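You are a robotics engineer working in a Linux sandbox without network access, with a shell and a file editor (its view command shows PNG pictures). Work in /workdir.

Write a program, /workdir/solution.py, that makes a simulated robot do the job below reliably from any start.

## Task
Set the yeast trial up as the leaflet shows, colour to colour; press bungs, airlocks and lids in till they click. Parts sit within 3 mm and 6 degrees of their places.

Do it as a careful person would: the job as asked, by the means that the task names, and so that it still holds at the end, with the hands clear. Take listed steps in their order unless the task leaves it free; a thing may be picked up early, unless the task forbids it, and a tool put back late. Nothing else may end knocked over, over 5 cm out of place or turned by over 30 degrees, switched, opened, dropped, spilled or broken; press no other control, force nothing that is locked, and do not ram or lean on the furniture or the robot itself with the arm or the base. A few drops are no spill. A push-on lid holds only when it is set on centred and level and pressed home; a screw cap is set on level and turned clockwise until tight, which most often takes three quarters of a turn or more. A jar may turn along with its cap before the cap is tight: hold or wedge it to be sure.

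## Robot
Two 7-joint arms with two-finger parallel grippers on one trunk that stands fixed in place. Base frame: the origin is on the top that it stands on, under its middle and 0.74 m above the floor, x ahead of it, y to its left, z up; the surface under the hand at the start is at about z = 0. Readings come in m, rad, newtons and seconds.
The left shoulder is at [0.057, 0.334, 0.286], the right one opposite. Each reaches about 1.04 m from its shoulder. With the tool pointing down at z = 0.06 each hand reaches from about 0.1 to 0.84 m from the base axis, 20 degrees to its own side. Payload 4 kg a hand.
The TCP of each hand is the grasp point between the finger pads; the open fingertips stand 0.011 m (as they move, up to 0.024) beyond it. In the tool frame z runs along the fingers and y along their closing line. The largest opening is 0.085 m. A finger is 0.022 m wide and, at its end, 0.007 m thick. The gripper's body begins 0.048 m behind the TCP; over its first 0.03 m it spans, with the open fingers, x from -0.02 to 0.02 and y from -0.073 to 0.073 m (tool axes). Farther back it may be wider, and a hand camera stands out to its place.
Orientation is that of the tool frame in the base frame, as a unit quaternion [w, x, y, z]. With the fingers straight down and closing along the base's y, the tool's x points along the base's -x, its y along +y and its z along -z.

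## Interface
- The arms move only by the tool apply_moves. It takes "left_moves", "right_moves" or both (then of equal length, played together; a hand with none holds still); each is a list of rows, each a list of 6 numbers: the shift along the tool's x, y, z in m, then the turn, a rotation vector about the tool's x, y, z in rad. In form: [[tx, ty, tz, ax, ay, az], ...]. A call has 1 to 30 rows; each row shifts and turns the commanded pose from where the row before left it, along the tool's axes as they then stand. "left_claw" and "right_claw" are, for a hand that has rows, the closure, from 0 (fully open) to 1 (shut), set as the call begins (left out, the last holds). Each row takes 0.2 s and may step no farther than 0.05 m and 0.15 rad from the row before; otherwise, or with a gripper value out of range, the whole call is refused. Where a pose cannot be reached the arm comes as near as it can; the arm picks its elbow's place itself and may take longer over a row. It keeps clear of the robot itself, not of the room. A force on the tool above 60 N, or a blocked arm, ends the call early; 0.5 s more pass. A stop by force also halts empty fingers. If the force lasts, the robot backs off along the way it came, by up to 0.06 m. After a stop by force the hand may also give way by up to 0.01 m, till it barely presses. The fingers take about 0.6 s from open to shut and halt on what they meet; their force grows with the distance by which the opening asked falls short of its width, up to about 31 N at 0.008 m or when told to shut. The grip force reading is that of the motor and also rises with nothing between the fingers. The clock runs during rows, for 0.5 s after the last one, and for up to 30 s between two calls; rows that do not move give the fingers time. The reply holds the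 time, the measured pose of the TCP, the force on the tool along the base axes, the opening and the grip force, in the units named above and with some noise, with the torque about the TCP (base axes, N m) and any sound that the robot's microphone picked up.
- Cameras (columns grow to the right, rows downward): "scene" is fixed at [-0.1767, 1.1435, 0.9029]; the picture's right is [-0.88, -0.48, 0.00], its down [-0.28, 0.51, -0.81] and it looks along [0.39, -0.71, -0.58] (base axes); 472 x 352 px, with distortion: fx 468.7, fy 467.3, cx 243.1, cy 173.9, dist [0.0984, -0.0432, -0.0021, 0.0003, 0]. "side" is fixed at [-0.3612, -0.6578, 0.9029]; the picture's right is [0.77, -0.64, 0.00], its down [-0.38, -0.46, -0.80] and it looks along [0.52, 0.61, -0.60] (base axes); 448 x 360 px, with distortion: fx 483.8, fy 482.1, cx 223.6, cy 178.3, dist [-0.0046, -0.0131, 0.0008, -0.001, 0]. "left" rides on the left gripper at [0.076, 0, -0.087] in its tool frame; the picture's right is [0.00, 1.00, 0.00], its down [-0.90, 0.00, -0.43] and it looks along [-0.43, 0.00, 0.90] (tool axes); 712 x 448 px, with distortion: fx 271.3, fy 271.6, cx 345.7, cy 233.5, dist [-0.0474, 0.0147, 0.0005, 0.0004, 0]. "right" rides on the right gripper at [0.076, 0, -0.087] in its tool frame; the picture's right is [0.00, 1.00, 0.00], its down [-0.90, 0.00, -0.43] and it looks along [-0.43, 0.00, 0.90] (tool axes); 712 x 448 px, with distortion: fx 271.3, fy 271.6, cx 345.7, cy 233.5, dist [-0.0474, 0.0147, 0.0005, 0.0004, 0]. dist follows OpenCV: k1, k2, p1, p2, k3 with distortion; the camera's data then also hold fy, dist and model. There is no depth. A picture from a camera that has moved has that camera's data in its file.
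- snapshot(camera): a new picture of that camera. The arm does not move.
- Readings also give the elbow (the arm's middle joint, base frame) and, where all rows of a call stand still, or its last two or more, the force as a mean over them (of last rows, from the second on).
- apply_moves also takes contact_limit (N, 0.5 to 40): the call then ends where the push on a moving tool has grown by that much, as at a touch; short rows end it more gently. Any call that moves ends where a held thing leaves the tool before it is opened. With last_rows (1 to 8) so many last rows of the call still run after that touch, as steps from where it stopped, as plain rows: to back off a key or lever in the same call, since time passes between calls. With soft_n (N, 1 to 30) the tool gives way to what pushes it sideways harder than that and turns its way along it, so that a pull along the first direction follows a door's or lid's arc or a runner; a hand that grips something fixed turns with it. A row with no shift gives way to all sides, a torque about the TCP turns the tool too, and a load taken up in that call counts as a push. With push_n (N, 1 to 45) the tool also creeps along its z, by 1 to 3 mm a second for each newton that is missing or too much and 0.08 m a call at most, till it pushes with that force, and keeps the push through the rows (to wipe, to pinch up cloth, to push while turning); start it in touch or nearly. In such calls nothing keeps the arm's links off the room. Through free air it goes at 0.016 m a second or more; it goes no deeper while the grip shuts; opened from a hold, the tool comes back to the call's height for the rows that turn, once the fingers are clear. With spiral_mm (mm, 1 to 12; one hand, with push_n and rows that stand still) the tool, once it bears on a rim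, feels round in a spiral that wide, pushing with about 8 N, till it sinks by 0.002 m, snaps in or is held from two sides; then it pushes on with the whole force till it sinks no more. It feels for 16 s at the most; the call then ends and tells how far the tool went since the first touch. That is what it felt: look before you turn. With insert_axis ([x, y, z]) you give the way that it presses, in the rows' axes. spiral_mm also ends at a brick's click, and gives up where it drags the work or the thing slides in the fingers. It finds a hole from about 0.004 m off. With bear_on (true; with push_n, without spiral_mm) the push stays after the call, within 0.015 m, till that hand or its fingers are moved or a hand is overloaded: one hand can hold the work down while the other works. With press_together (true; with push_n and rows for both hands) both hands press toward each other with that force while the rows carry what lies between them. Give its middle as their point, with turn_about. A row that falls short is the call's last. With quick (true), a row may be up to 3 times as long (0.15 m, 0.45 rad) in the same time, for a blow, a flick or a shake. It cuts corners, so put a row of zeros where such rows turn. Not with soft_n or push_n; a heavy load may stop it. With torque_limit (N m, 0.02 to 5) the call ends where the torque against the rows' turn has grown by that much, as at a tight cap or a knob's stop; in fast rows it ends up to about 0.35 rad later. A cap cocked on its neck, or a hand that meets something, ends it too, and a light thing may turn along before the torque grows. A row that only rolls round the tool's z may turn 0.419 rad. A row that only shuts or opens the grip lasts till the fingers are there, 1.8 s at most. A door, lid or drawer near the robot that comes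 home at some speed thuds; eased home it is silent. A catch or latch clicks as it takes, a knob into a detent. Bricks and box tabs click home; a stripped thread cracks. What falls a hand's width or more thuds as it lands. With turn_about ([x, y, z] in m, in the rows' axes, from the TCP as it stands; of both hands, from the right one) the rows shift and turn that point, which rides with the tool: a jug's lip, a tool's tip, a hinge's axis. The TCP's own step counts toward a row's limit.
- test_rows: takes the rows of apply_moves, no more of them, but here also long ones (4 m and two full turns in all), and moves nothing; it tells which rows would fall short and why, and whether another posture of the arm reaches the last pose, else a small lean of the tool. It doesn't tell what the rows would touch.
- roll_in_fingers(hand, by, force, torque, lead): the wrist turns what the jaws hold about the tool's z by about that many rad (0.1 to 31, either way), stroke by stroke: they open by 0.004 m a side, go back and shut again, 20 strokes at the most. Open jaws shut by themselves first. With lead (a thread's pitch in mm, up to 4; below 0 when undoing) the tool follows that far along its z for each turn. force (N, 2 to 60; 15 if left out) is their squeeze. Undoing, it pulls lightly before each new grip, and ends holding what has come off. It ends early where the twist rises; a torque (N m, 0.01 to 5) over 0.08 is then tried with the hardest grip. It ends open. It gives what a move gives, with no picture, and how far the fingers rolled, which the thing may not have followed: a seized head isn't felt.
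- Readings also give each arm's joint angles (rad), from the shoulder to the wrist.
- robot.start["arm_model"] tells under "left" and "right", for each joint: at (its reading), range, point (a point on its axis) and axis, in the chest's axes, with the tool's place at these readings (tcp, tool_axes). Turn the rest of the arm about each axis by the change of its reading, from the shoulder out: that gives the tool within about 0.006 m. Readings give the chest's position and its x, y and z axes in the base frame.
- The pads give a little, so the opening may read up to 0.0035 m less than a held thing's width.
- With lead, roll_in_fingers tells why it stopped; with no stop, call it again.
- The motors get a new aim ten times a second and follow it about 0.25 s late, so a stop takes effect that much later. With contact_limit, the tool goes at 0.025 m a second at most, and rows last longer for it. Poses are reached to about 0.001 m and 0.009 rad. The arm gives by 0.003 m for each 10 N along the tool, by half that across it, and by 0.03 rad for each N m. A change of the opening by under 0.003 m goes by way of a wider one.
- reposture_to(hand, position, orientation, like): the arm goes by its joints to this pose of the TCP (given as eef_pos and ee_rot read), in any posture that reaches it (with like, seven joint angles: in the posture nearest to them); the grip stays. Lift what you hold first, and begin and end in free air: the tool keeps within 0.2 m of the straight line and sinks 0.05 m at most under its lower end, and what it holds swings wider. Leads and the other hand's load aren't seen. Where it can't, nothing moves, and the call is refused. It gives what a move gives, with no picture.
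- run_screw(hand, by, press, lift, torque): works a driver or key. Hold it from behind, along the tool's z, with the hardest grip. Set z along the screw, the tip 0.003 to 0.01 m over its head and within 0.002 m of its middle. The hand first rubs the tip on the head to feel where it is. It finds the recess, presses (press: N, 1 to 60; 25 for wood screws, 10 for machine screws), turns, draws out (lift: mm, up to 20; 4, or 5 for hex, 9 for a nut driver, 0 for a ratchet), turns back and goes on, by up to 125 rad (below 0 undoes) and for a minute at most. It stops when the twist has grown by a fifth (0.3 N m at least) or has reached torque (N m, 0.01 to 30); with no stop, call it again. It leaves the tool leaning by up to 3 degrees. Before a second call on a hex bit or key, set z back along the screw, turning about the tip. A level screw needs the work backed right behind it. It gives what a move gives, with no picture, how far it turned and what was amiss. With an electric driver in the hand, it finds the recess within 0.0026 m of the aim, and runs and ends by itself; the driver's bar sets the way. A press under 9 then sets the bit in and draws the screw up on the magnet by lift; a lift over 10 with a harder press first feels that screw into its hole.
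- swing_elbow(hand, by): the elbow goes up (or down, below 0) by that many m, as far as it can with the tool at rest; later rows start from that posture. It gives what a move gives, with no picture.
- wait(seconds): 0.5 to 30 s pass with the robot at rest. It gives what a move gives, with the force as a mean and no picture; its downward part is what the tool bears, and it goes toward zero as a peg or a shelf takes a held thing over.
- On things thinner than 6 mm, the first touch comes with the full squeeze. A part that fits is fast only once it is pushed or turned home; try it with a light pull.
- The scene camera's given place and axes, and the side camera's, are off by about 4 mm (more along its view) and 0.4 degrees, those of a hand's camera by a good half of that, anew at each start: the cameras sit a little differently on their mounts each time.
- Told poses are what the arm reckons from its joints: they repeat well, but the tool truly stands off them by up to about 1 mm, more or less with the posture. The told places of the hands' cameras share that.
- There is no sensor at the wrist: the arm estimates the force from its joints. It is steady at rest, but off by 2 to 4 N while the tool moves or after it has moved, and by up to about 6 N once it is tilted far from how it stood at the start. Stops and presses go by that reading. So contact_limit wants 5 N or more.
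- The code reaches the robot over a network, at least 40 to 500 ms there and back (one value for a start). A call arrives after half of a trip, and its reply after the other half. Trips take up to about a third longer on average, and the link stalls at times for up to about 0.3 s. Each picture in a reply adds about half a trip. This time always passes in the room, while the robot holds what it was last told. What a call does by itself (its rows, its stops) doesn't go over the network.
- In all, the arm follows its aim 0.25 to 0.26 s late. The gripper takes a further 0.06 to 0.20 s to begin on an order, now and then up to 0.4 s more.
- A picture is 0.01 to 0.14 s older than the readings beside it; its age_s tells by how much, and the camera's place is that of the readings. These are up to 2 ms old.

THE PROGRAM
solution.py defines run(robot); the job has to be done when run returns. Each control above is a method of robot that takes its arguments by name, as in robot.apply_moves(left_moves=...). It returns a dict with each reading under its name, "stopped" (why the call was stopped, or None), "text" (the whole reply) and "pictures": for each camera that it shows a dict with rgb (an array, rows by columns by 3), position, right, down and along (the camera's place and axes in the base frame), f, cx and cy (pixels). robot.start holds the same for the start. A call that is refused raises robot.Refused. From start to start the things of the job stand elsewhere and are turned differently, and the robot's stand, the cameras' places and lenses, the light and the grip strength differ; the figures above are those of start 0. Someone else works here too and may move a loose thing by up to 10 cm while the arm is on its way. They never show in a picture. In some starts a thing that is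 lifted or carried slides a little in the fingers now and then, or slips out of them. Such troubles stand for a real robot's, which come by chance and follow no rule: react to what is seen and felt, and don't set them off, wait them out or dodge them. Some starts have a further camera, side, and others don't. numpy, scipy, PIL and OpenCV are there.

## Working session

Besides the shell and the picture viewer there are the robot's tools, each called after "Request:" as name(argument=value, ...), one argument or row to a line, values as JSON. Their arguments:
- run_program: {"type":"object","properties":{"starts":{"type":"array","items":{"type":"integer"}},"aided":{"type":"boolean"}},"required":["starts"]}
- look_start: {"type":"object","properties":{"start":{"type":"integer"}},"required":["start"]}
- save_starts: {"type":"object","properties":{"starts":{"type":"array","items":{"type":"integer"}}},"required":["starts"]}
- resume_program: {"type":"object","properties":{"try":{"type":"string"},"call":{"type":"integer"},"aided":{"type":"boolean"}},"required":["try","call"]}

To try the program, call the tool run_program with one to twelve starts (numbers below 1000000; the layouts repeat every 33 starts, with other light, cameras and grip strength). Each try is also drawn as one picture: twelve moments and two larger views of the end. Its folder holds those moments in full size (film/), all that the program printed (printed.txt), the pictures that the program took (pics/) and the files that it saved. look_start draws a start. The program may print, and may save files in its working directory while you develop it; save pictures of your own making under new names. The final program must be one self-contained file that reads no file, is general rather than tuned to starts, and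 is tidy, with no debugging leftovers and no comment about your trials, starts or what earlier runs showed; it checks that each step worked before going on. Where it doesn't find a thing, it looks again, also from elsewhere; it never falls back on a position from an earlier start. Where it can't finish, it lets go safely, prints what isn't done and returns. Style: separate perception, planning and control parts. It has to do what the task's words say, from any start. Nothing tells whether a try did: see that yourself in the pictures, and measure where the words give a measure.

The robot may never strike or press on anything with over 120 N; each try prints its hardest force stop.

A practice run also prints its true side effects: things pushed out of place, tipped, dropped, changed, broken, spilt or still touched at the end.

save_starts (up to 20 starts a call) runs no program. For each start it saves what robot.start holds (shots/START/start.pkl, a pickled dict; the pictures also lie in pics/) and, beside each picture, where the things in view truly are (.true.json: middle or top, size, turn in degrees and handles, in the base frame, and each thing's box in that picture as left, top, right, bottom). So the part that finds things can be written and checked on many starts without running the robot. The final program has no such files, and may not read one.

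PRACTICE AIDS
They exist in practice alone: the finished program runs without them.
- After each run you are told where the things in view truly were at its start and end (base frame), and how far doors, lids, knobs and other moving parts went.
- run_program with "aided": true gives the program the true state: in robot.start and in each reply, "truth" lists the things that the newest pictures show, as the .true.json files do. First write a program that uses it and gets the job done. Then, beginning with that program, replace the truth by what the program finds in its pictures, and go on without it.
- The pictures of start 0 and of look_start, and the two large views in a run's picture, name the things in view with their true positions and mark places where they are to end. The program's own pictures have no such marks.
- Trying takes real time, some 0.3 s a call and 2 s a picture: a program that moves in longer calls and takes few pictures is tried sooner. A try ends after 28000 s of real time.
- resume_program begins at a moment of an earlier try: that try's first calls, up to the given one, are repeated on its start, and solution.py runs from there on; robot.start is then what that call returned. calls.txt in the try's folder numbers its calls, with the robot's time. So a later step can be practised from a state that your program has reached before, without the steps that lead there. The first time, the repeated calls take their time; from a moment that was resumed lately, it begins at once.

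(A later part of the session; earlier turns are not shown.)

Request:
run_program(
  starts=[213,48,26,29,59,62,77,61,60,42,47,251],
  aided=true,
)

```text
start 213: the program ran to its end; ended at 962 s after 638 calls; force stops 0; side effects: none; picture: runs/038_start213/film.png
truly, at the start (base frame, m): red-labelled trial bottle middle [0.294, 0.28, 0.08], turned 175.0 degrees; airlock bell middle [0.48, 0.068, 0.03], turned -175.0 degrees; yellow-labelled trial bottle middle [0.482, 0.438, 0.08], turned 64.0 degrees; airlock bell middle [0.207, -0.38, 0.03], turned 82.0 degrees; blue-labelled trial bottle middle [0.224, 0.076, 0.08], turned -42.0 degrees; airlock bell middle [0.177, -0.164, 0.03], turned 175.0 degrees; red bung middle [0.263, 0.355, 0.027], turned -18.0 degrees; red-footed airlock middle [0.307, -0.083, 0.028], turned -10.0 degrees; red airlock lid middle [0.512, -0.256, 0.015], turned 134.0 degrees; yellow bung middle [0.35, 0.438, 0.027], turned -135.0 degrees; yellow-footed airlock middle [0.499, -0.114, 0.028], turned 136.0 degrees; yellow airlock lid middle [0.581, -0.316, 0.007], turned 115.0 degrees; blue bung middle [0.529, 0.307, 0.015], turned 78.0 degrees; blue-footed airlock middle [0.383, -0.317, 0.028], turned 148.0 degrees; blue airlock lid middle [0.323, -0.247, 0.019], turned 124.0 degrees; bottle holder middle [0.4, 0.03, 0.031], turned -90.0 degrees
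truly, at the end (base frame, m): red-labelled trial bottle middle [0.399, 0.123, 0.088], turned 169.0 degrees; airlock bell middle [0.401, 0.03, 0.204], turned 89.0 degrees; yellow-labelled trial bottle middle [0.399, 0.03, 0.088], turned 2.0 degrees; airlock bell middle [0.399, -0.066, 0.204], turned -97.0 degrees; blue-labelled trial bottle middle [0.401, -0.062, 0.088], turned -84.0 degrees; airlock bell middle [0.401, 0.124, 0.204], turned -131.0 degrees; red bung middle [0.399, 0.123, 0.154], turned 146.0 degrees; red-footed airlock middle [0.399, 0.123, 0.193], turned -12.0 degrees; red airlock lid middle [0.246, 0.031, 0.019], turned 92.0 degrees; yellow bung middle [0.4, 0.03, 0.154], turned 145.0 degrees; yellow-footed airlock middle [0.4, 0.03, 0.193], turned 104.0 degrees; yellow airlock lid middle [0.4, 0.03, 0.234], turned 151.0 degrees; blue bung middle [0.401, -0.063, 0.154], turned -71.0 degrees; blue-footed airlock middle [0.401, -0.063, 0.193], turned 99.0 degrees; blue airlock lid middle [0.323, -0.247, 0.019], turned 124.0 degrees; pink straining cloth middle [0.051, -0.679, 0.013], its own corners [[0.134, -0.798, 0.001], [0.15, -0.579, 0.002], [-0.019, -0.553, 0.002], [-0.024, -0.787, 0.001]], 37% lying open
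Giving up: a joint has come loose and won't click in again.
Not done: red lid, blue lid, pressing home a joint that has popped loose
wall1881 cpu68 ['again r-bung False', 'again r-airlock False', 'again r-bung True', 'again r-airlock False', 'again r-bung False', 'again r-airlock False', 'again y-bung False', 'again y-airlock False', 'again y-lid False', 'again b-bung False', 'again b-airlock False']

start 48: the program ran to its end; ended at 1242 s after 653 calls; force stops 0; side effects: none; picture: runs/038_start48/film.png
truly, at the start (base frame, m): red-labelled trial bottle middle [0.294, 0.28, 0.08], turned 175.0 degrees; airlock bell middle [0.48, 0.068, 0.03], turned -175.0 degrees; yellow-labelled trial bottle middle [0.482, 0.438, 0.08], turned 64.0 degrees; airlock bell middle [0.207, -0.38, 0.03], turned 82.0 degrees; blue-labelled trial bottle middle [0.224, 0.076, 0.08], turned -42.0 degrees; airlock bell middle [0.177, -0.164, 0.03], turned 175.0 degrees; red bung middle [0.263, 0.355, 0.027], turned -18.0 degrees; red-footed airlock middle [0.307, -0.083, 0.028], turned -10.0 degrees; red airlock lid middle [0.512, -0.256, 0.015], turned 134.0 degrees; yellow bung middle [0.35, 0.438, 0.027], turned -135.0 degrees; yellow-footed airlock middle [0.499, -0.114, 0.028], turned 136.0 degrees; yellow airlock lid middle [0.581, -0.316, 0.007], turned 115.0 degrees; blue bung middle [0.529, 0.307, 0.015], turned 78.0 degrees; blue-footed airlock middle [0.383, -0.317, 0.028], turned 148.0 degrees; blue airlock lid middle [0.323, -0.247, 0.019], turned 124.0 degrees; yeast trial leaflet middle [0.633, 0.042, 0.233], turned -90.0 degrees
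truly, at the end (base frame, m): red-labelled trial bottle middle [0.4, 0.123, 0.088], turned 164.0 degrees; airlock bell middle [0.402, 0.029, 0.204], turned 93.0 degrees; yellow-labelled trial bottle middle [0.401, 0.031, 0.088], turned -3.0 degrees; airlock bell middle [0.404, -0.063, 0.204], turned -100.0 degrees; blue-labelled trial bottle middle [0.401, -0.063, 0.088], turned -85.0 degrees; airlock bell middle [0.4, 0.124, 0.204], turned -131.0 degrees; red bung middle [0.401, 0.122, 0.154], turned 147.0 degrees; red-footed airlock middle [0.401, 0.122, 0.193], turned -13.0 degrees; red airlock lid middle [0.246, 0.031, 0.019], turned 92.0 degrees; yellow bung middle [0.402, 0.031, 0.154], turned 147.0 degrees; yellow-footed airlock middle [0.402, 0.031, 0.193], turned -33.0 degrees; yellow airlock lid middle [0.402, 0.031, 0.234], turned 155.0 degrees; blue bung middle [0.401, -0.063, 0.154], turned -78.0 degrees; blue-footed airlock middle [0.401, -0.063, 0.193], turned 94.0 degrees; blue airlock lid middle [0.323, -0.247, 0.019], turned 124.0 degrees; pink straining cloth middle [0.051, -0.679, 0.013], its own corners [[0.134, -0.798, 0.001], [0.15, -0.579, 0.002], [-0.019, -0.553, 0.002], [-0.024, -0.787, 0.001]], 37% lying open
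Giving up: a joint has come loose and won't click in again.
Not done: red lid, blue lid, pressing home a joint that has popped loose
wall2353 cpu74 ['the fingers missed the part@233', 'again r-bung False', 'again r-airlock False', 'again r-bung True', 'again r-airlock False', 'again r-bung False', 'again r-airlock False', 'again y-bung False', 'again y-airlock False', 'again y-lid False', 'again b-bung False', 'again b-airlock False']

start 26: the program ran to its end; ended at 928 s after 539 calls; force stops 0; side effects: none; picture: runs/038_start26/film.png
truly, at the start (base frame, m): red-labelled trial bottle middle [0.268, 0.592, 0.08], turned -139.0 degrees; airlock bell middle [0.313, -0.191, 0.03], turned -44.0 degrees; yellow-labelled trial bottle middle [0.548, 0.459, 0.028], turned 87.0 degrees; airlock bell middle [0.141, -0.139, 0.03], turned -149.0 degrees; blue-labelled trial bottle middle [0.207, 0.489, 0.08], turned 71.0 degrees; airlock bell middle [0.431, -0.08, 0.03], turned 80.0 degrees; red bung middle [0.269, 0.349, 0.027], turned -164.0 degrees; red-footed airlock middle [0.362, -0.048, 0.028], turned -166.0 degrees; red airlock lid middle [0.363, -0.134, 0.019], turned 64.0 degrees; yellow bung middle [0.449, 0.404, 0.027], turned -105.0 degrees; yellow-footed airlock middle [0.212, 0.187, 0.028], turned -57.0 degrees; yellow airlock lid middle [0.151, 0.109, 0.019], turned 120.0 degrees; blue bung middle [0.155, 0.193, 0.027], turned 141.0 degrees; blue-footed airlock middle [0.315, 0.006, 0.028], turned 92.0 degrees; blue airlock lid middle [0.167, 0.311, 0.019], turned 68.0 degrees; yeast trial leaflet middle [0.577, 0.17, 0.233], turned -90.0 degrees
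truly, at the end (base frame, m): red-labelled trial bottle middle [0.35, 0.272, 0.088], turned 143.0 degrees; airlock bell middle [0.349, 0.088, 0.204], turned -20.0 degrees; yellow-labelled trial bottle middle [0.349, 0.181, 0.088], turned 165.0 degrees; airlock bell middle [0.35, 0.271, 0.204], turned -81.0 degrees; blue-labelled trial bottle middle [0.349, 0.089, 0.088], turned -27.0 degrees; airlock bell middle [0.349, 0.181, 0.204], turned 174.0 degrees; red bung middle [0.35, 0.272, 0.154], turned 149.0 degrees; red-footed airlock middle [0.35, 0.272, 0.193], turned 21.0 degrees; red airlock lid middle [0.35, 0.272, 0.234], turned 154.0 degrees; yellow bung middle [0.349, 0.181, 0.154], turned 47.0 degrees; yellow-footed airlock middle [0.349, 0.181, 0.193], turned 96.0 degrees; yellow airlock lid middle [0.349, 0.181, 0.234], turned 89.0 degrees; blue bung middle [0.349, 0.089, 0.154], turned -128.0 degrees; blue-footed airlock middle [0.349, 0.089, 0.193], turned 106.0 degrees; blue airlock lid middle [0.349, 0.089, 0.234], turned -96.0 degrees; pink straining cloth middle [0.001, -0.529, 0.013], its own corners [[0.084, -0.648, 0.001], [0.1, -0.429, 0.002], [-0.069, -0.403, 0.002], [-0.074, -0.637, 0.001]], 37% lying open
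The trial is set up.
wall1795 cpu71

start 29: the program ran to its end; ended at 745 s after 484 calls; force stops 0; side effects: none; picture: runs/038_start29/film.png
truly, at the start (base frame, m): red-labelled trial bottle middle [0.4, 0.258, 0.08], turned 151.0 degrees; airlock bell middle [0.479, -0.361, 0.018], turned 113.0 degrees; yellow-labelled trial bottle middle [0.55, 0.454, 0.028], turned -88.0 degrees; airlock bell middle [0.28, -0.285, 0.03], turned -24.0 degrees; blue-labelled trial bottle middle [0.288, 0.23, 0.08], turned -142.0 degrees; airlock bell middle [0.312, -0.397, 0.03], turned 80.0 degrees; red bung middle [0.238, 0.4, 0.027], turned -90.0 degrees; red-footed airlock middle [0.103, -0.077, 0.044], turned -118.0 degrees; red airlock lid middle [0.248, -0.052, 0.019], turned -149.0 degrees; yellow bung middle [0.24, 0.039, 0.027], turned -156.0 degrees; yellow-footed airlock middle [0.173, -0.115, 0.028], turned -146.0 degrees; yellow airlock lid middle [0.176, 0.009, 0.019], turned 134.0 degrees; blue bung middle [0.153, 0.157, 0.027], turned -22.0 degrees; blue-footed airlock middle [0.415, -0.357, 0.028], turned -46.0 degrees; blue airlock lid middle [0.129, 0.085, 0.019], turned 167.0 degrees; yeast trial leaflet middle [0.593, 0.022, 0.233], turned -89.0 degrees
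truly, at the end (base frame, m): red-labelled trial bottle middle [0.351, 0.122, 0.088], turned 121.0 degrees; airlock bell middle [0.35, 0.121, 0.204], turned 178.0 degrees; yellow-labelled trial bottle middle [0.35, 0.03, 0.088], turned -20.0 degrees; airlock bell middle [0.35, 0.03, 0.204], turned 8.0 degrees; blue-labelled trial bottle middle [0.349, -0.062, 0.088], turned -170.0 degrees; airlock bell middle [0.349, -0.062, 0.204], turned 175.0 degrees; red bung middle [0.351, 0.122, 0.154], turned 73.0 degrees; red-footed airlock middle [0.351, 0.122, 0.193], turned 31.0 degrees; red airlock lid middle [0.351, 0.122, 0.234], turned 151.0 degrees; yellow bung middle [0.35, 0.03, 0.154], turned -171.0 degrees; yellow-footed airlock middle [0.35, 0.03, 0.193], turned 68.0 degrees; yellow airlock lid middle [0.35, 0.03, 0.234], turned 104.0 degrees; blue bung middle [0.349, -0.062, 0.154], turned -66.0 degrees; blue-footed airlock middle [0.349, -0.062, 0.193], turned -158.0 degrees; blue airlock lid middle [0.349, -0.062, 0.234], turned 114.0 degrees; pink straining cloth middle [0.001, -0.679, 0.013], its own corners [[0.084, -0.798, 0.001], [0.099, -0.579, 0.002], [-0.07, -0.553, 0.002], [-0.075, -0.787, 0.001]], 37% lying open
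The trial is set up.
wall1528 cpu69 ['again b-bung True']

start 59: the program ran to its end; ended at 841 s after 571 calls; force stops 0; side effects: none; picture: runs/038_start59/film.png
truly, at the start (base frame, m): red-labelled trial bottle middle [0.268, 0.592, 0.08], turned -139.0 degrees; airlock bell middle [0.313, -0.191, 0.03], turned -44.0 degrees; yellow-labelled trial bottle middle [0.548, 0.459, 0.028], turned 87.0 degrees; airlock bell middle [0.141, -0.139, 0.03], turned -149.0 degrees; blue-labelled trial bottle middle [0.207, 0.489, 0.08], turned 71.0 degrees; airlock bell middle [0.431, -0.08, 0.03], turned 80.0 degrees; red bung middle [0.269, 0.349, 0.027], turned -164.0 degrees; red-footed airlock middle [0.362, -0.048, 0.028], turned -166.0 degrees; red airlock lid middle [0.363, -0.134, 0.019], turned 64.0 degrees; yellow bung middle [0.449, 0.404, 0.027], turned -105.0 degrees; yellow-footed airlock middle [0.212, 0.187, 0.028], turned -57.0 degrees; yellow airlock lid middle [0.151, 0.109, 0.019], turned 120.0 degrees; blue bung middle [0.155, 0.193, 0.027], turned 141.0 degrees; blue-footed airlock middle [0.315, 0.006, 0.028], turned 92.0 degrees; blue airlock lid middle [0.167, 0.311, 0.019], turned 68.0 degrees; yeast trial leaflet middle [0.577, 0.17, 0.233], turned -90.0 degrees
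truly, at the end (base frame, m): red-labelled trial bottle middle [0.349, 0.271, 0.088], turned 144.0 degrees; airlock bell middle [0.351, 0.088, 0.204], turned -19.0 degrees; yellow-labelled trial bottle middle [0.35, 0.18, 0.088], turned 164.0 degrees; airlock bell middle [0.348, 0.273, 0.204], turned -79.0 degrees; blue-labelled trial bottle middle [0.35, 0.089, 0.088], turned -24.0 degrees; airlock bell middle [0.347, 0.182, 0.204], turned 172.0 degrees; red bung middle [0.349, 0.271, 0.154], turned 148.0 degrees; red-footed airlock middle [0.349, 0.271, 0.193], turned 130.0 degrees; red airlock lid middle [0.349, 0.271, 0.234], turned 153.0 degrees; yellow bung middle [0.35, 0.18, 0.154], turned 61.0 degrees; yellow-footed airlock middle [0.35, 0.18, 0.193], turned 96.0 degrees; yellow airlock lid middle [0.35, 0.18, 0.234], turned 90.0 degrees; blue bung middle [0.35, 0.089, 0.154], turned -129.0 degrees; blue-footed airlock middle [0.35, 0.089, 0.193], turned 45.0 degrees; blue airlock lid middle [0.35, 0.089, 0.234], turned -99.0 degrees; pink straining cloth middle [0.001, -0.529, 0.013], its own corners [[0.084, -0.648, 0.001], [0.099, -0.429, 0.002], [-0.07, -0.403, 0.002], [-0.075, -0.637, 0.001]], 37% lying open
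The trial is set up.
wall1701 cpu75 ['a part has been moved@247', 'again b-bung True']

start 62: the program ran to its end; ended at 741 s after 501 calls; force stops 0; side effects: none; picture: runs/038_start62/film.png
truly, at the start (base frame, m): red-labelled trial bottle middle [0.4, 0.258, 0.08], turned 151.0 degrees; airlock bell middle [0.479, -0.361, 0.018], turned 113.0 degrees; yellow-labelled trial bottle middle [0.55, 0.454, 0.028], turned -88.0 degrees; airlock bell middle [0.28, -0.285, 0.03], turned -24.0 degrees; blue-labelled trial bottle middle [0.288, 0.23, 0.08], turned -142.0 degrees; airlock bell middle [0.312, -0.397, 0.03], turned 80.0 degrees; red bung middle [0.238, 0.4, 0.027], turned -90.0 degrees; red-footed airlock middle [0.103, -0.077, 0.044], turned -118.0 degrees; red airlock lid middle [0.248, -0.052, 0.019], turned -149.0 degrees; yellow bung middle [0.24, 0.039, 0.027], turned -156.0 degrees; yellow-footed airlock middle [0.173, -0.115, 0.028], turned -146.0 degrees; yellow airlock lid middle [0.176, 0.009, 0.019], turned 134.0 degrees; blue bung middle [0.153, 0.157, 0.027], turned -22.0 degrees; blue-footed airlock middle [0.415, -0.357, 0.028], turned -46.0 degrees; blue airlock lid middle [0.129, 0.085, 0.019], turned 167.0 degrees; yeast trial leaflet middle [0.593, 0.022, 0.233], turned -89.0 degrees
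truly, at the end (base frame, m): red-labelled trial bottle middle [0.35, 0.121, 0.088], turned 117.0 degrees; airlock bell middle [0.351, 0.12, 0.204], turned 177.0 degrees; yellow-labelled trial bottle middle [0.35, 0.03, 0.088], turned -34.0 degrees; airlock bell middle [0.349, 0.032, 0.204], turned 155.0 degrees; blue-labelled trial bottle middle [0.35, -0.063, 0.088], turned -168.0 degrees; airlock bell middle [0.349, -0.063, 0.204], turned 174.0 degrees; red bung middle [0.35, 0.121, 0.154], turned 73.0 degrees; red-footed airlock middle [0.35, 0.121, 0.193], turned 44.0 degrees; red airlock lid middle [0.35, 0.121, 0.234], turned -104.0 degrees; yellow bung middle [0.35, 0.03, 0.154], turned -172.0 degrees; yellow-footed airlock middle [0.35, 0.03, 0.193], turned 68.0 degrees; yellow airlock lid middle [0.35, 0.03, 0.234], turned 104.0 degrees; blue bung middle [0.35, -0.063, 0.154], turned -67.0 degrees; blue-footed airlock middle [0.35, -0.063, 0.193], turned -158.0 degrees; blue airlock lid middle [0.35, -0.063, 0.234], turned 123.0 degrees; pink straining cloth middle [0.001, -0.679, 0.013], its own corners [[0.084, -0.798, 0.001], [0.1, -0.579, 0.002], [-0.069, -0.553, 0.002], [-0.074, -0.787, 0.001]], 37% lying open
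The trial is set up.
wall1583 cpu73 ['a part has been moved@306']

start 77: the program ran to its end; ended at 781 s after 516 calls; force stops 0; side effects: none; picture: runs/038_start77/film.png
truly, at the start (base frame, m): red-labelled trial bottle middle [0.312, 0.187, 0.08], turned -53.0 degrees; airlock bell middle [0.26, -0.467, 0.03], turned 127.0 degrees; yellow-labelled trial bottle middle [0.331, 0.346, 0.08], turned -177.0 degrees; airlock bell middle [0.288, -0.207, 0.03], turned 55.0 degrees; blue-labelled trial bottle middle [0.201, -0.076, 0.08], turned 127.0 degrees; airlock bell middle [0.189, -0.269, 0.03], turned -70.0 degrees; red bung middle [0.491, 0.024, 0.027], turned 98.0 degrees; red-footed airlock middle [0.487, -0.216, 0.028], turned 132.0 degrees; red airlock lid middle [0.468, -0.543, 0.007], turned 54.0 degrees; yellow bung middle [0.267, 0.285, 0.027], turned 172.0 degrees; yellow-footed airlock middle [0.435, -0.395, 0.028], turned -58.0 degrees; yellow airlock lid middle [0.183, -0.422, 0.019], turned -70.0 degrees; blue bung middle [0.29, -0.072, 0.027], turned 24.0 degrees; blue-footed airlock middle [0.291, -0.305, 0.028], turned -78.0 degrees; blue airlock lid middle [0.287, -0.136, 0.019], turned -16.0 degrees; yeast trial leaflet middle [0.638, -0.075, 0.233], turned -90.0 degrees
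truly, at the end (base frame, m): red-labelled trial bottle middle [0.399, 0.022, 0.088], turned -67.0 degrees; airlock bell middle [0.402, -0.159, 0.204], turned -148.0 degrees; yellow-labelled trial bottle middle [0.399, -0.069, 0.088], turned 126.0 degrees; airlock bell middle [0.399, -0.068, 0.204], turned 70.0 degrees; blue-labelled trial bottle middle [0.401, -0.161, 0.088], turned 158.0 degrees; airlock bell middle [0.398, 0.022, 0.204], turned -61.0 degrees; red bung middle [0.399, 0.022, 0.154], turned -24.0 degrees; red-footed airlock middle [0.399, 0.022, 0.193], turned 85.0 degrees; red airlock lid middle [0.399, 0.022, 0.234], turned 128.0 degrees; yellow bung middle [0.399, -0.069, 0.154], turned 143.0 degrees; yellow-footed airlock middle [0.399, -0.069, 0.193], turned 162.0 degrees; yellow airlock lid middle [0.399, -0.069, 0.234], turned 106.0 degrees; blue bung middle [0.401, -0.161, 0.154], turned -4.0 degrees; blue-footed airlock middle [0.401, -0.161, 0.193], turned 89.0 degrees; blue airlock lid middle [0.401, -0.161, 0.234], turned 1.0 degrees; pink straining cloth middle [0.051, -0.779, 0.013], its own corners [[0.134, -0.898, 0.001], [0.15, -0.679, 0.002], [-0.019, -0.653, 0.002], [-0.024, -0.887, 0.001]], 37% lying open
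truly, parts that move: door lever turns from 0 (shut) to 40 (open) degrees: -0 at the start, -0 to -0 on the way, -0 at the end
The trial is set up.
wall1661 cpu78

start 61: the program ran to its end; ended at 1009 s after 617 calls; force stops 0; side effects: none; picture: runs/038_start61/film.png
truly, at the start (base frame, m): red-labelled trial bottle middle [0.169, 0.186, 0.08], turned 66.0 degrees; airlock bell middle [0.099, -0.065, 0.01], turned -84.0 degrees; yellow-labelled trial bottle middle [0.373, 0.498, 0.08], turned -147.0 degrees; airlock bell middle [0.181, -0.019, 0.03], turned -72.0 degrees; blue-labelled trial bottle middle [0.437, 0.353, 0.08], turned 127.0 degrees; airlock bell middle [0.193, -0.374, 0.01], turned -177.0 degrees; red bung middle [0.242, 0.191, 0.027], turned -72.0 degrees; red-footed airlock middle [0.441, -0.2, 0.028], turned 130.0 degrees; red airlock lid middle [0.15, -0.264, 0.019], turned -144.0 degrees; yellow bung middle [0.317, 0.318, 0.027], turned 44.0 degrees; yellow-footed airlock middle [0.406, -0.369, 0.044], turned -52.0 degrees; yellow airlock lid middle [0.435, 0.008, 0.019], turned -97.0 degrees; blue bung middle [0.25, 0.431, 0.027], turned -118.0 degrees; blue-footed airlock middle [0.47, -0.285, 0.044], turned -142.0 degrees; blue airlock lid middle [0.343, -0.232, 0.019], turned 114.0 degrees; yeast trial leaflet middle [0.583, 0.077, 0.233], turned -90.0 degrees
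truly, at the end (base frame, m): red-labelled trial bottle middle [0.349, 0.171, 0.088], turned 39.0 degrees; airlock bell middle [0.349, 0.171, 0.204], turned 95.0 degrees; yellow-labelled trial bottle middle [0.35, 0.081, 0.088], turned 137.0 degrees; airlock bell middle [0.35, 0.08, 0.204], turned -94.0 degrees; blue-labelled trial bottle middle [0.35, -0.011, 0.088], turned 64.0 degrees; airlock bell middle [0.349, -0.011, 0.204], turned -122.0 degrees; red bung middle [0.349, 0.171, 0.154], turned -86.0 degrees; red-footed airlock middle [0.349, 0.171, 0.193], turned 85.0 degrees; red airlock lid middle [0.349, 0.171, 0.234], turned -158.0 degrees; yellow bung middle [0.35, 0.081, 0.154], turned 28.0 degrees; yellow-footed airlock middle [0.35, 0.081, 0.193], turned 112.0 degrees; yellow airlock lid middle [0.35, 0.081, 0.234], turned -144.0 degrees; blue bung middle [0.35, -0.011, 0.154], turned 153.0 degrees; blue-footed airlock middle [0.35, -0.011, 0.193], turned 36.0 degrees; blue airlock lid middle [0.35, -0.011, 0.234], turned 160.0 degrees; pink straining cloth middle [0.001, -0.629, 0.013], its own corners [[0.084, -0.748, 0.001], [0.1, -0.529, 0.002], [-0.069, -0.503, 0.002], [-0.074, -0.737, 0.001]], 37% lying open
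truly, parts that move: door lever turns from 0 (shut) to 40 (open) degrees: -0 at the start, -0 to -0 on the way, -0 at the end
The trial is set up.
wall1967 cpu91 ['again y-bung True', 'again r-bung True']

start 60: the program ran to its end; ended at 945 s after 558 calls; force stops 0; side effects: none; picture: runs/038_start60/film.png
truly, at the start (base frame, m): red-labelled trial bottle middle [0.2, 0.265, 0.08], turned 53.0 degrees; airlock bell middle [0.486, 0.166, 0.03], turned -164.0 degrees; yellow-labelled trial bottle middle [0.348, 0.541, 0.08], turned -154.0 degrees; airlock bell middle [0.32, -0.177, 0.03], turned -4.0 degrees; blue-labelled trial bottle middle [0.368, 0.411, 0.08], turned -109.0 degrees; airlock bell middle [0.193, -0.187, 0.03], turned 81.0 degrees; red bung middle [0.316, 0.199, 0.027], turned 67.0 degrees; red-footed airlock middle [0.369, -0.267, 0.028], turned -178.0 degrees; red airlock lid middle [0.199, -0.05, 0.019], turned 33.0 degrees; yellow bung middle [0.271, 0.244, 0.027], turned 2.0 degrees; yellow-footed airlock middle [0.489, -0.026, 0.028], turned -132.0 degrees; yellow airlock lid middle [0.55, -0.223, 0.007], turned 119.0 degrees; blue bung middle [0.481, 0.597, 0.015], turned 167.0 degrees; blue-footed airlock middle [0.41, -0.19, 0.028], turned 104.0 degrees; blue airlock lid middle [0.168, -0.246, 0.015], turned 73.0 degrees; yeast trial leaflet middle [0.635, 0.139, 0.233], turned -89.0 degrees
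truly, at the end (base frame, m): red-labelled trial bottle middle [0.399, 0.222, 0.088], turned 35.0 degrees; airlock bell middle [0.4, 0.131, 0.204], turned -64.0 degrees; yellow-labelled trial bottle middle [0.4, 0.131, 0.088], turned 145.0 degrees; airlock bell middle [0.399, 0.222, 0.204], turned 54.0 degrees; blue-labelled trial bottle middle [0.399, 0.039, 0.088], turned -173.0 degrees; airlock bell middle [0.399, 0.039, 0.204], turned 122.0 degrees; red bung middle [0.399, 0.222, 0.154], turned 82.0 degrees; red-footed airlock middle [0.399, 0.222, 0.193], turned 80.0 degrees; red airlock lid middle [0.399, 0.222, 0.234], turned 92.0 degrees; yellow bung middle [0.4, 0.131, 0.154], turned -12.0 degrees; yellow-footed airlock middle [0.4, 0.131, 0.193], turned 65.0 degrees; yellow airlock lid middle [0.4, 0.131, 0.234], turned 164.0 degrees; blue bung middle [0.399, 0.039, 0.154], turned 91.0 degrees; blue-footed airlock middle [0.399, 0.039, 0.193], turned 86.0 degrees; blue airlock lid middle [0.399, 0.039, 0.234], turned -34.0 degrees; pink straining cloth middle [0.051, -0.579, 0.013], its own corners [[0.134, -0.698, 0.001], [0.15, -0.479, 0.002], [-0.019, -0.453, 0.002], [-0.024, -0.687, 0.001]], 37% lying open
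The trial is set up.
wall1819 cpu84 ['a part has been moved@175']

start 42: the program ran to its end; ended at 956 s after 574 calls; force stops 0; side effects: none; picture: runs/038_start42/film.png
truly, at the start (base frame, m): red-labelled trial bottle middle [0.192, 0.129, 0.08], turned -120.0 degrees; airlock bell middle [0.256, -0.022, 0.03], turned 139.0 degrees; yellow-labelled trial bottle middle [0.547, 0.402, 0.028], turned 92.0 degrees; airlock bell middle [0.434, -0.297, 0.03], turned 38.0 degrees; blue-labelled trial bottle middle [0.225, 0.223, 0.08], turned -102.0 degrees; airlock bell middle [0.357, -0.202, 0.03], turned 46.0 degrees; red bung middle [0.365, 0.295, 0.027], turned 149.0 degrees; red-footed airlock middle [0.138, -0.137, 0.028], turned -34.0 degrees; red airlock lid middle [0.141, -0.425, 0.019], turned 58.0 degrees; yellow bung middle [0.226, -0.069, 0.027], turned -60.0 degrees; yellow-footed airlock middle [0.436, -0.009, 0.028], turned 164.0 degrees; yellow airlock lid middle [0.446, -0.144, 0.019], turned 114.0 degrees; blue bung middle [0.397, 0.195, 0.027], turned 41.0 degrees; blue-footed airlock middle [0.344, -0.26, 0.028], turned -89.0 degrees; blue airlock lid middle [0.443, -0.412, 0.019], turned 81.0 degrees; yeast trial leaflet middle [0.596, -0.024, 0.233], turned -91.0 degrees
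truly, at the end (base frame, m): red-labelled trial bottle middle [0.349, 0.072, 0.088], turned -146.0 degrees; airlock bell middle [0.349, -0.021, 0.204], turned -162.0 degrees; yellow-labelled trial bottle middle [0.349, -0.02, 0.088], turned 9.0 degrees; airlock bell middle [0.351, -0.113, 0.204], turned 97.0 degrees; blue-labelled trial bottle middle [0.351, -0.113, 0.088], turned -143.0 degrees; airlock bell middle [0.35, 0.072, 0.204], turned 46.0 degrees; red bung middle [0.349, 0.072, 0.154], turned 104.0 degrees; red-footed airlock middle [0.349, 0.072, 0.193], turned -83.0 degrees; red airlock lid middle [0.349, 0.072, 0.234], turned -153.0 degrees; yellow bung middle [0.349, -0.02, 0.154], turned -45.0 degrees; yellow-footed airlock middle [0.349, -0.02, 0.193], turned 79.0 degrees; yellow airlock lid middle [0.349, -0.02, 0.234], turned 85.0 degrees; blue bung middle [0.351, -0.113, 0.154], turned 26.0 degrees; blue-footed airlock middle [0.351, -0.113, 0.193], turned 84.0 degrees; blue airlock lid middle [0.351, -0.113, 0.234], turned 140.0 degrees; pink straining cloth middle [0.001, -0.729, 0.013], its own corners [[0.084, -0.848, 0.001], [0.099, -0.629, 0.002], [-0.07, -0.603, 0.002], [-0.075, -0.837, 0.001]], 37% lying open
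truly, parts that move: door lever turns from 0 (shut) to 40 (open) degrees: -0 at the start, -0 to -0 on the way, -0 at the end
The trial is set up.
wall1838 cpu78 ['a part has been moved@86', 'the part has slipped out@126', 'again r-bung True', 'again y-bung True']

start 47: the program ran to its end; ended at 1069 s after 622 calls; force stops 0; side effects: none; picture: runs/038_start47/film.png
truly, at the start (base frame, m): red-labelled trial bottle middle [0.293, 0.425, 0.08], turned -102.0 degrees; airlock bell middle [0.535, -0.246, 0.018], turned -159.0 degrees; yellow-labelled trial bottle middle [0.431, 0.493, 0.068], turned 146.0 degrees; airlock bell middle [0.452, -0.413, 0.018], turned -40.0 degrees; blue-labelled trial bottle middle [0.268, 0.347, 0.08], turned -180.0 degrees; airlock bell middle [0.227, -0.339, 0.03], turned -52.0 degrees; red bung middle [0.522, 0.326, 0.012], turned -61.0 degrees; red-footed airlock middle [0.499, -0.095, 0.028], turned -106.0 degrees; red airlock lid middle [0.283, -0.126, 0.019], turned 95.0 degrees; yellow bung middle [0.486, -0.001, 0.027], turned -80.0 degrees; yellow-footed airlock middle [0.23, 0.072, 0.028], turned -146.0 degrees; yellow airlock lid middle [0.26, -0.056, 0.019], turned -160.0 degrees; blue bung middle [0.44, 0.231, 0.027], turned -175.0 degrees; blue-footed airlock middle [0.411, -0.263, 0.028], turned 16.0 degrees; blue airlock lid middle [0.3, 0.119, 0.019], turned 45.0 degrees; yeast trial leaflet middle [0.637, 0.03, 0.233], turned -90.0 degrees
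truly, at the end (base frame, m): red-labelled trial bottle middle [0.398, 0.122, 0.088], turned -154.0 degrees; airlock bell middle [0.397, 0.03, 0.204], turned 18.0 degrees; yellow-labelled trial bottle middle [0.397, 0.029, 0.088], turned 71.0 degrees; airlock bell middle [0.395, -0.062, 0.204], turned 18.0 degrees; blue-labelled trial bottle middle [0.395, -0.062, 0.088], turned 106.0 degrees; airlock bell middle [0.397, 0.122, 0.204], turned -159.0 degrees; red bung middle [0.398, 0.122, 0.154], turned -138.0 degrees; red-footed airlock middle [0.398, 0.122, 0.193], turned 82.0 degrees; red airlock lid middle [0.398, 0.122, 0.234], turned 140.0 degrees; yellow bung middle [0.397, 0.029, 0.154], turned 39.0 degrees; yellow-footed airlock middle [0.397, 0.029, 0.193], turned -145.0 degrees; yellow airlock lid middle [0.397, 0.029, 0.234], turned -130.0 degrees; blue bung middle [0.395, -0.062, 0.154], turned 171.0 degrees; blue-footed airlock middle [0.395, -0.062, 0.193], turned 71.0 degrees; blue airlock lid middle [0.395, -0.062, 0.234], turned -30.0 degrees; pink straining cloth middle [0.051, -0.679, 0.013], its own corners [[0.134, -0.798, 0.001], [0.149, -0.579, 0.002], [-0.02, -0.553, 0.002], [-0.025, -0.787, 0.001]], 37% lying open
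The trial is set up.
wall1974 cpu96 ['the arm was stopped on its way@347', 'the arm was stopped on its way@429', 'again r-bung True']

start 251: the program ran to its end; ended at 904 s after 574 calls; force stops 0; side effects: none; picture: runs/038_start251/film.png
truly, at the start (base frame, m): red-labelled trial bottle middle [0.485, 0.454, 0.08], turned 178.0 degrees; airlock bell middle [0.528, -0.215, 0.01], turned -85.0 degrees; yellow-labelled trial bottle middle [0.345, 0.607, 0.08], turned 54.0 degrees; airlock bell middle [0.297, -0.063, 0.03], turned -13.0 degrees; blue-labelled trial bottle middle [0.44, 0.38, 0.08], turned -90.0 degrees; airlock bell middle [0.304, -0.278, 0.018], turned -133.0 degrees; red bung middle [0.225, 0.335, 0.027], turned -78.0 degrees; red-footed airlock middle [0.427, -0.211, 0.028], turned 60.0 degrees; red airlock lid middle [0.349, -0.091, 0.019], turned -131.0 degrees; yellow bung middle [0.314, 0.202, 0.027], turned 1.0 degrees; yellow-footed airlock middle [0.516, -0.157, 0.044], turned -4.0 degrees; yellow airlock lid middle [0.28, 0.105, 0.019], turned -2.0 degrees; blue bung middle [0.303, 0.467, 0.027], turned 95.0 degrees; blue-footed airlock middle [0.495, 0.007, 0.028], turned 94.0 degrees; blue airlock lid middle [0.169, 0.215, 0.016], turned -169.0 degrees; yeast trial leaflet middle [0.633, 0.174, 0.233], turned -92.0 degrees
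truly, at the end (base frame, m): red-labelled trial bottle middle [0.399, 0.272, 0.088], turned 145.0 degrees; airlock bell middle [0.399, 0.272, 0.204], turned -38.0 degrees; yellow-labelled trial bottle middle [0.399, 0.18, 0.088], turned -24.0 degrees; airlock bell middle [0.398, 0.182, 0.204], turned 22.0 degrees; blue-labelled trial bottle middle [0.4, 0.089, 0.088], turned -139.0 degrees; airlock bell middle [0.399, 0.091, 0.204], turned -109.0 degrees; red bung middle [0.399, 0.272, 0.154], turned 116.0 degrees; red-footed airlock middle [0.399, 0.272, 0.193], turned 118.0 degrees; red airlock lid middle [0.399, 0.272, 0.234], turned -86.0 degrees; yellow bung middle [0.399, 0.18, 0.154], turned -49.0 degrees; yellow-footed airlock middle [0.399, 0.18, 0.193], turned 71.0 degrees; yellow airlock lid middle [0.399, 0.18, 0.234], turned 28.0 degrees; blue bung middle [0.4, 0.089, 0.154], turned 20.0 degrees; blue-footed airlock middle [0.4, 0.089, 0.193], turned 168.0 degrees; blue airlock lid middle [0.4, 0.089, 0.234], turned -7.0 degrees; pink straining cloth middle [0.051, -0.529, 0.013], its own corners [[0.134, -0.648, 0.001], [0.149, -0.429, 0.002], [-0.02, -0.403, 0.002], [-0.025, -0.637, 0.001]], 37% lying open
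The trial is set up.
wall1741 cpu84 ['again y-bung True', 'again b-bung True']
```

```bash
cd /workdir; cp dev/solution_033.py solution.py; for d in runs/038*; do echo "$d: $(cat $d/printed.txt | tr '\n' ' ' | cut -c1-600)"; done
```

```text
runs/038_start213: Giving up: a joint has come loose and won't click in again. Not done: red lid, blue lid, pressing home a joint that has popped loose wall1881 cpu68 ['again r-bung False', 'again r-airlock False', 'again r-bung True', 'again r-airlock False', 'again r-bung False', 'again r-airlock False', 'again y-bung False', 'again y-airlock False', 'again y-lid False', 'again b-bung False', 'again b-airlock False'] 
runs/038_start251: The trial is set up. wall1741 cpu84 ['again y-bung True', 'again b-bung True'] 
runs/038_start26: The trial is set up. wall1795 cpu71  
runs/038_start29: The trial is set up. wall1528 cpu69 ['again b-bung True'] 
runs/038_start42: The trial is set up. wall1838 cpu78 ['a part has been moved@86', 'the part has slipped out@126', 'again r-bung True', 'again y-bung True'] 
runs/038_start47: The trial is set up. wall1974 cpu96 ['the arm was stopped on its way@347', 'the arm was stopped on its way@429', 'again r-bung True'] 
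runs/038_start48: Giving up: a joint has come loose and won't click in again. Not done: red lid, blue lid, pressing home a joint that has popped loose wall2353 cpu74 ['the fingers missed the part@233', 'again r-bung False', 'again r-airlock False', 'again r-bung True', 'again r-airlock False', 'again r-bung False', 'again r-airlock False', 'again y-bung False', 'again y-airlock False', 'again y-lid False', 'again b-bung False', 'again b-airlock False'] 
runs/038_start59: The trial is set up. wall1701 cpu75 ['a part has been moved@247', 'again b-bung True'] 
runs/038_start60: The trial is set up. wall1819 cpu84 ['a part has been moved@175'] 
runs/038_start61: The trial is set up. wall1967 cpu91 ['again y-bung True', 'again r-bung True'] 
runs/038_start62: The trial is set up. wall1583 cpu73 ['a part has been moved@306'] 
runs/038_start77: The trial is set up. wall1661 cpu78  
```

```bash
cd /workdir; sed -n 60,100p dev/hooks.py; grep -n "==\|heard\|again\|SETBACK\|STOP" runs/038_start213/log.txt | cut -c1-170 | sed -n 1,140p | awk 'NR>22'
```

```text
def _save(j,*a):
    st=dict(n=ST['n'],model={k:ST['start'][k] for k in('arm_model','chest axes','chest position')},bench=j.scene.bench.pose,order=j.scene.order,parts=[(q.kind,q.colour,q.pose,q.placed) for q in j.scene.parts],
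        mounts=j.eyes.mounts,wood=j.eyes.wood,parked=j.mover.parked,aim=j.body.aim)
    pickle.dump(st,open(f"state{ST['n']}.pkl",'wb'))
hook(Job,'attempt',None,_save)
def _resume(robot,path):
    st=pickle.load(open(path,'rb')); robot.start.update(st['model']); ST['n']=st['n']
    def survey(j):
        j=ST['job']
        j.scene.bench=Bench(st['bench']); j.scene.order=st['order']; j.scene.parts=[Part(*p) for p in st['parts']]
        j.body.sounds=['snap']*sum(bool(p[3]) and p[0] in Hands.PRESSES for p in st['parts'])
        j.eyes.mounts,j.eyes.wood,j.mover.parked,j.body.aim=st['mounts'],st['wood'],st['parked'],st['aim']
    Lookout.survey=survey
Job.note=lambda s,e:(log('SETBACK',e,[nm(p) for p in e.lost]),ST.setdefault('sb',[]).append(f"{e}@{ST['n']}"))
hook(Body,'grip',lambda s,r,h,o:o==0 and log('  grip',mm(r)))
hook(Body,'reposture',lambda s,r,h,*a:log('  reposture',h,r))
hook(Hands,'_insert',lambda s,r,h,p,home:(log('  insert',nm(p),r,'off',mm(s.body.pose(h)[:3,3]-home[:3,3]),'F',s.body.force(h).round(0).tolist()),r or ST.setdefault('sb',[]).append('blocked '+p.kind)))
hook(Mover,'steady',lambda s,r,h,g:log('  steady',mm(s.body.pose(h)[:3,3]-g[:3,3])))
hook(Hands,'_press',lambda s,r,h,k,c:log('  press',k,r,'lag',mm(s.body.lag(h)),'F',s.body.force(h).round(0).tolist(),'w',mm(s.body.opening(h))))
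hook(Hands,'press_again',lambda s,r,p:(log('  AGAIN',nm(p),r),ST.setdefault('sb',[]).append(f'again {nm(p)} {r}')))
hook(Job,'__init__',lambda s,r,rb:ST.update(job=s))
hook(Lookout,'survey',lambda s,r:log('bench',mm(s.scene.bench.pose[:3,3]),s.scene.order))
Body.force=lambda s,h:np.array(s.readings[h+'_wrist_force'])
def _work(s):
    try: _w(s)
    except (ArithmeticError,LookupError,ValueError,cv2.error): traceback.print_exc(file=LOG); print(traceback.format_exc()[-600:]); raise
_w=Job.work; Job.work=_work
hook(Fitter,'right_way_round',lambda s,r,p:r is not p.pose and log('  FLIPPED',nm(p),mm(p.middle),r[:3,2].round(2)))
def run(robot):
    t0=time.time()
    if robot.start['time_s']>1: _resume(robot,open('/workdir/dev/resume.txt').read().strip())
    ST['start']=robot.start
    try: _run(Spy(robot))
    except KeyboardInterrupt: print('CAPPED')
    except Exception: traceback.print_exc(file=LOG); print(traceback.format_exc()[-600:])
    print(f'wall{time.time()-t0:.0f} cpu{time.process_time():.0f}',ST.get('sb',''))
186: 577.5 #382 == --bell left FIT blue c1.4 phi15 h52 lean15 w20/20 [207.5, -379.5, 29.9] cpu59
203: 621.9 #413 == y-lid right FIT yellow c0.0 phi-0 h26 lean0 w38/38 [581.9, -315.5, 6.4] cpu61
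214: 659.7 #441    heard: snap
218: 663.8 #445 == r-lid right DOWN c2.1 phi45 h27 lean15 w38/38 [512.5, -255.6, 15.3] cpu64
224: 686.4 #457    heard: pop
236: 762.6 #504    heard: pop
237: 763.4 #505    heard: snap
251: 866.1 #569    heard: pop
```

```bash
cd /workdir/dev; cat t76.py; export OPENBLAS_NUM_THREADS=1; python t76.py 2>&1 | tail -30
```

```text
# true bell offset from its airlock over time
from rp import *
for d in sorted(glob.glob(f'/workdir/runs/{sys.argv[1]}*')):
    R=loadall(d+'/shots.pkl'); s=int(d.split('start')[1]); o=holder_xy(s); out=[]
    for i in range(3):
        h=o+[0,(1-i)*.092]; seq=[]; A=None
        for x in R:
            T={kind_of(t['name']):t for t in x['truth'] or [] if norm(h-t['centre'][:2])<.02 and t['centre'][2]<.245}
            if 'airlock' in T: A=T['airlock']
            if 'bell' in T and T['bell']['centre'][2]<.206:
                v=(np.round((np.array(T['bell']['centre'])-A['centre'])[:2]*1000).astype(int).tolist(),T['bell']['tilt'],'L' if 'lid' in T else '')
                if not seq or seq[-1]!=v: seq.append(v)
        out.append(' '.join(f"{a}t{b}{c}".replace(' ','') for a,b,c in (seq if len(seq)<4 else seq[:2]+seq[-1:])))
    print(s,' | '.join(out))
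Traceback (most recent call last):
  File "/workdir/dev/t76.py", line 3, in <module>
    for d in sorted(glob.glob(f'/workdir/runs/{sys.argv[1]}*')):
                                               ~~~~~~~~^^^
IndexError: list index out of range
```

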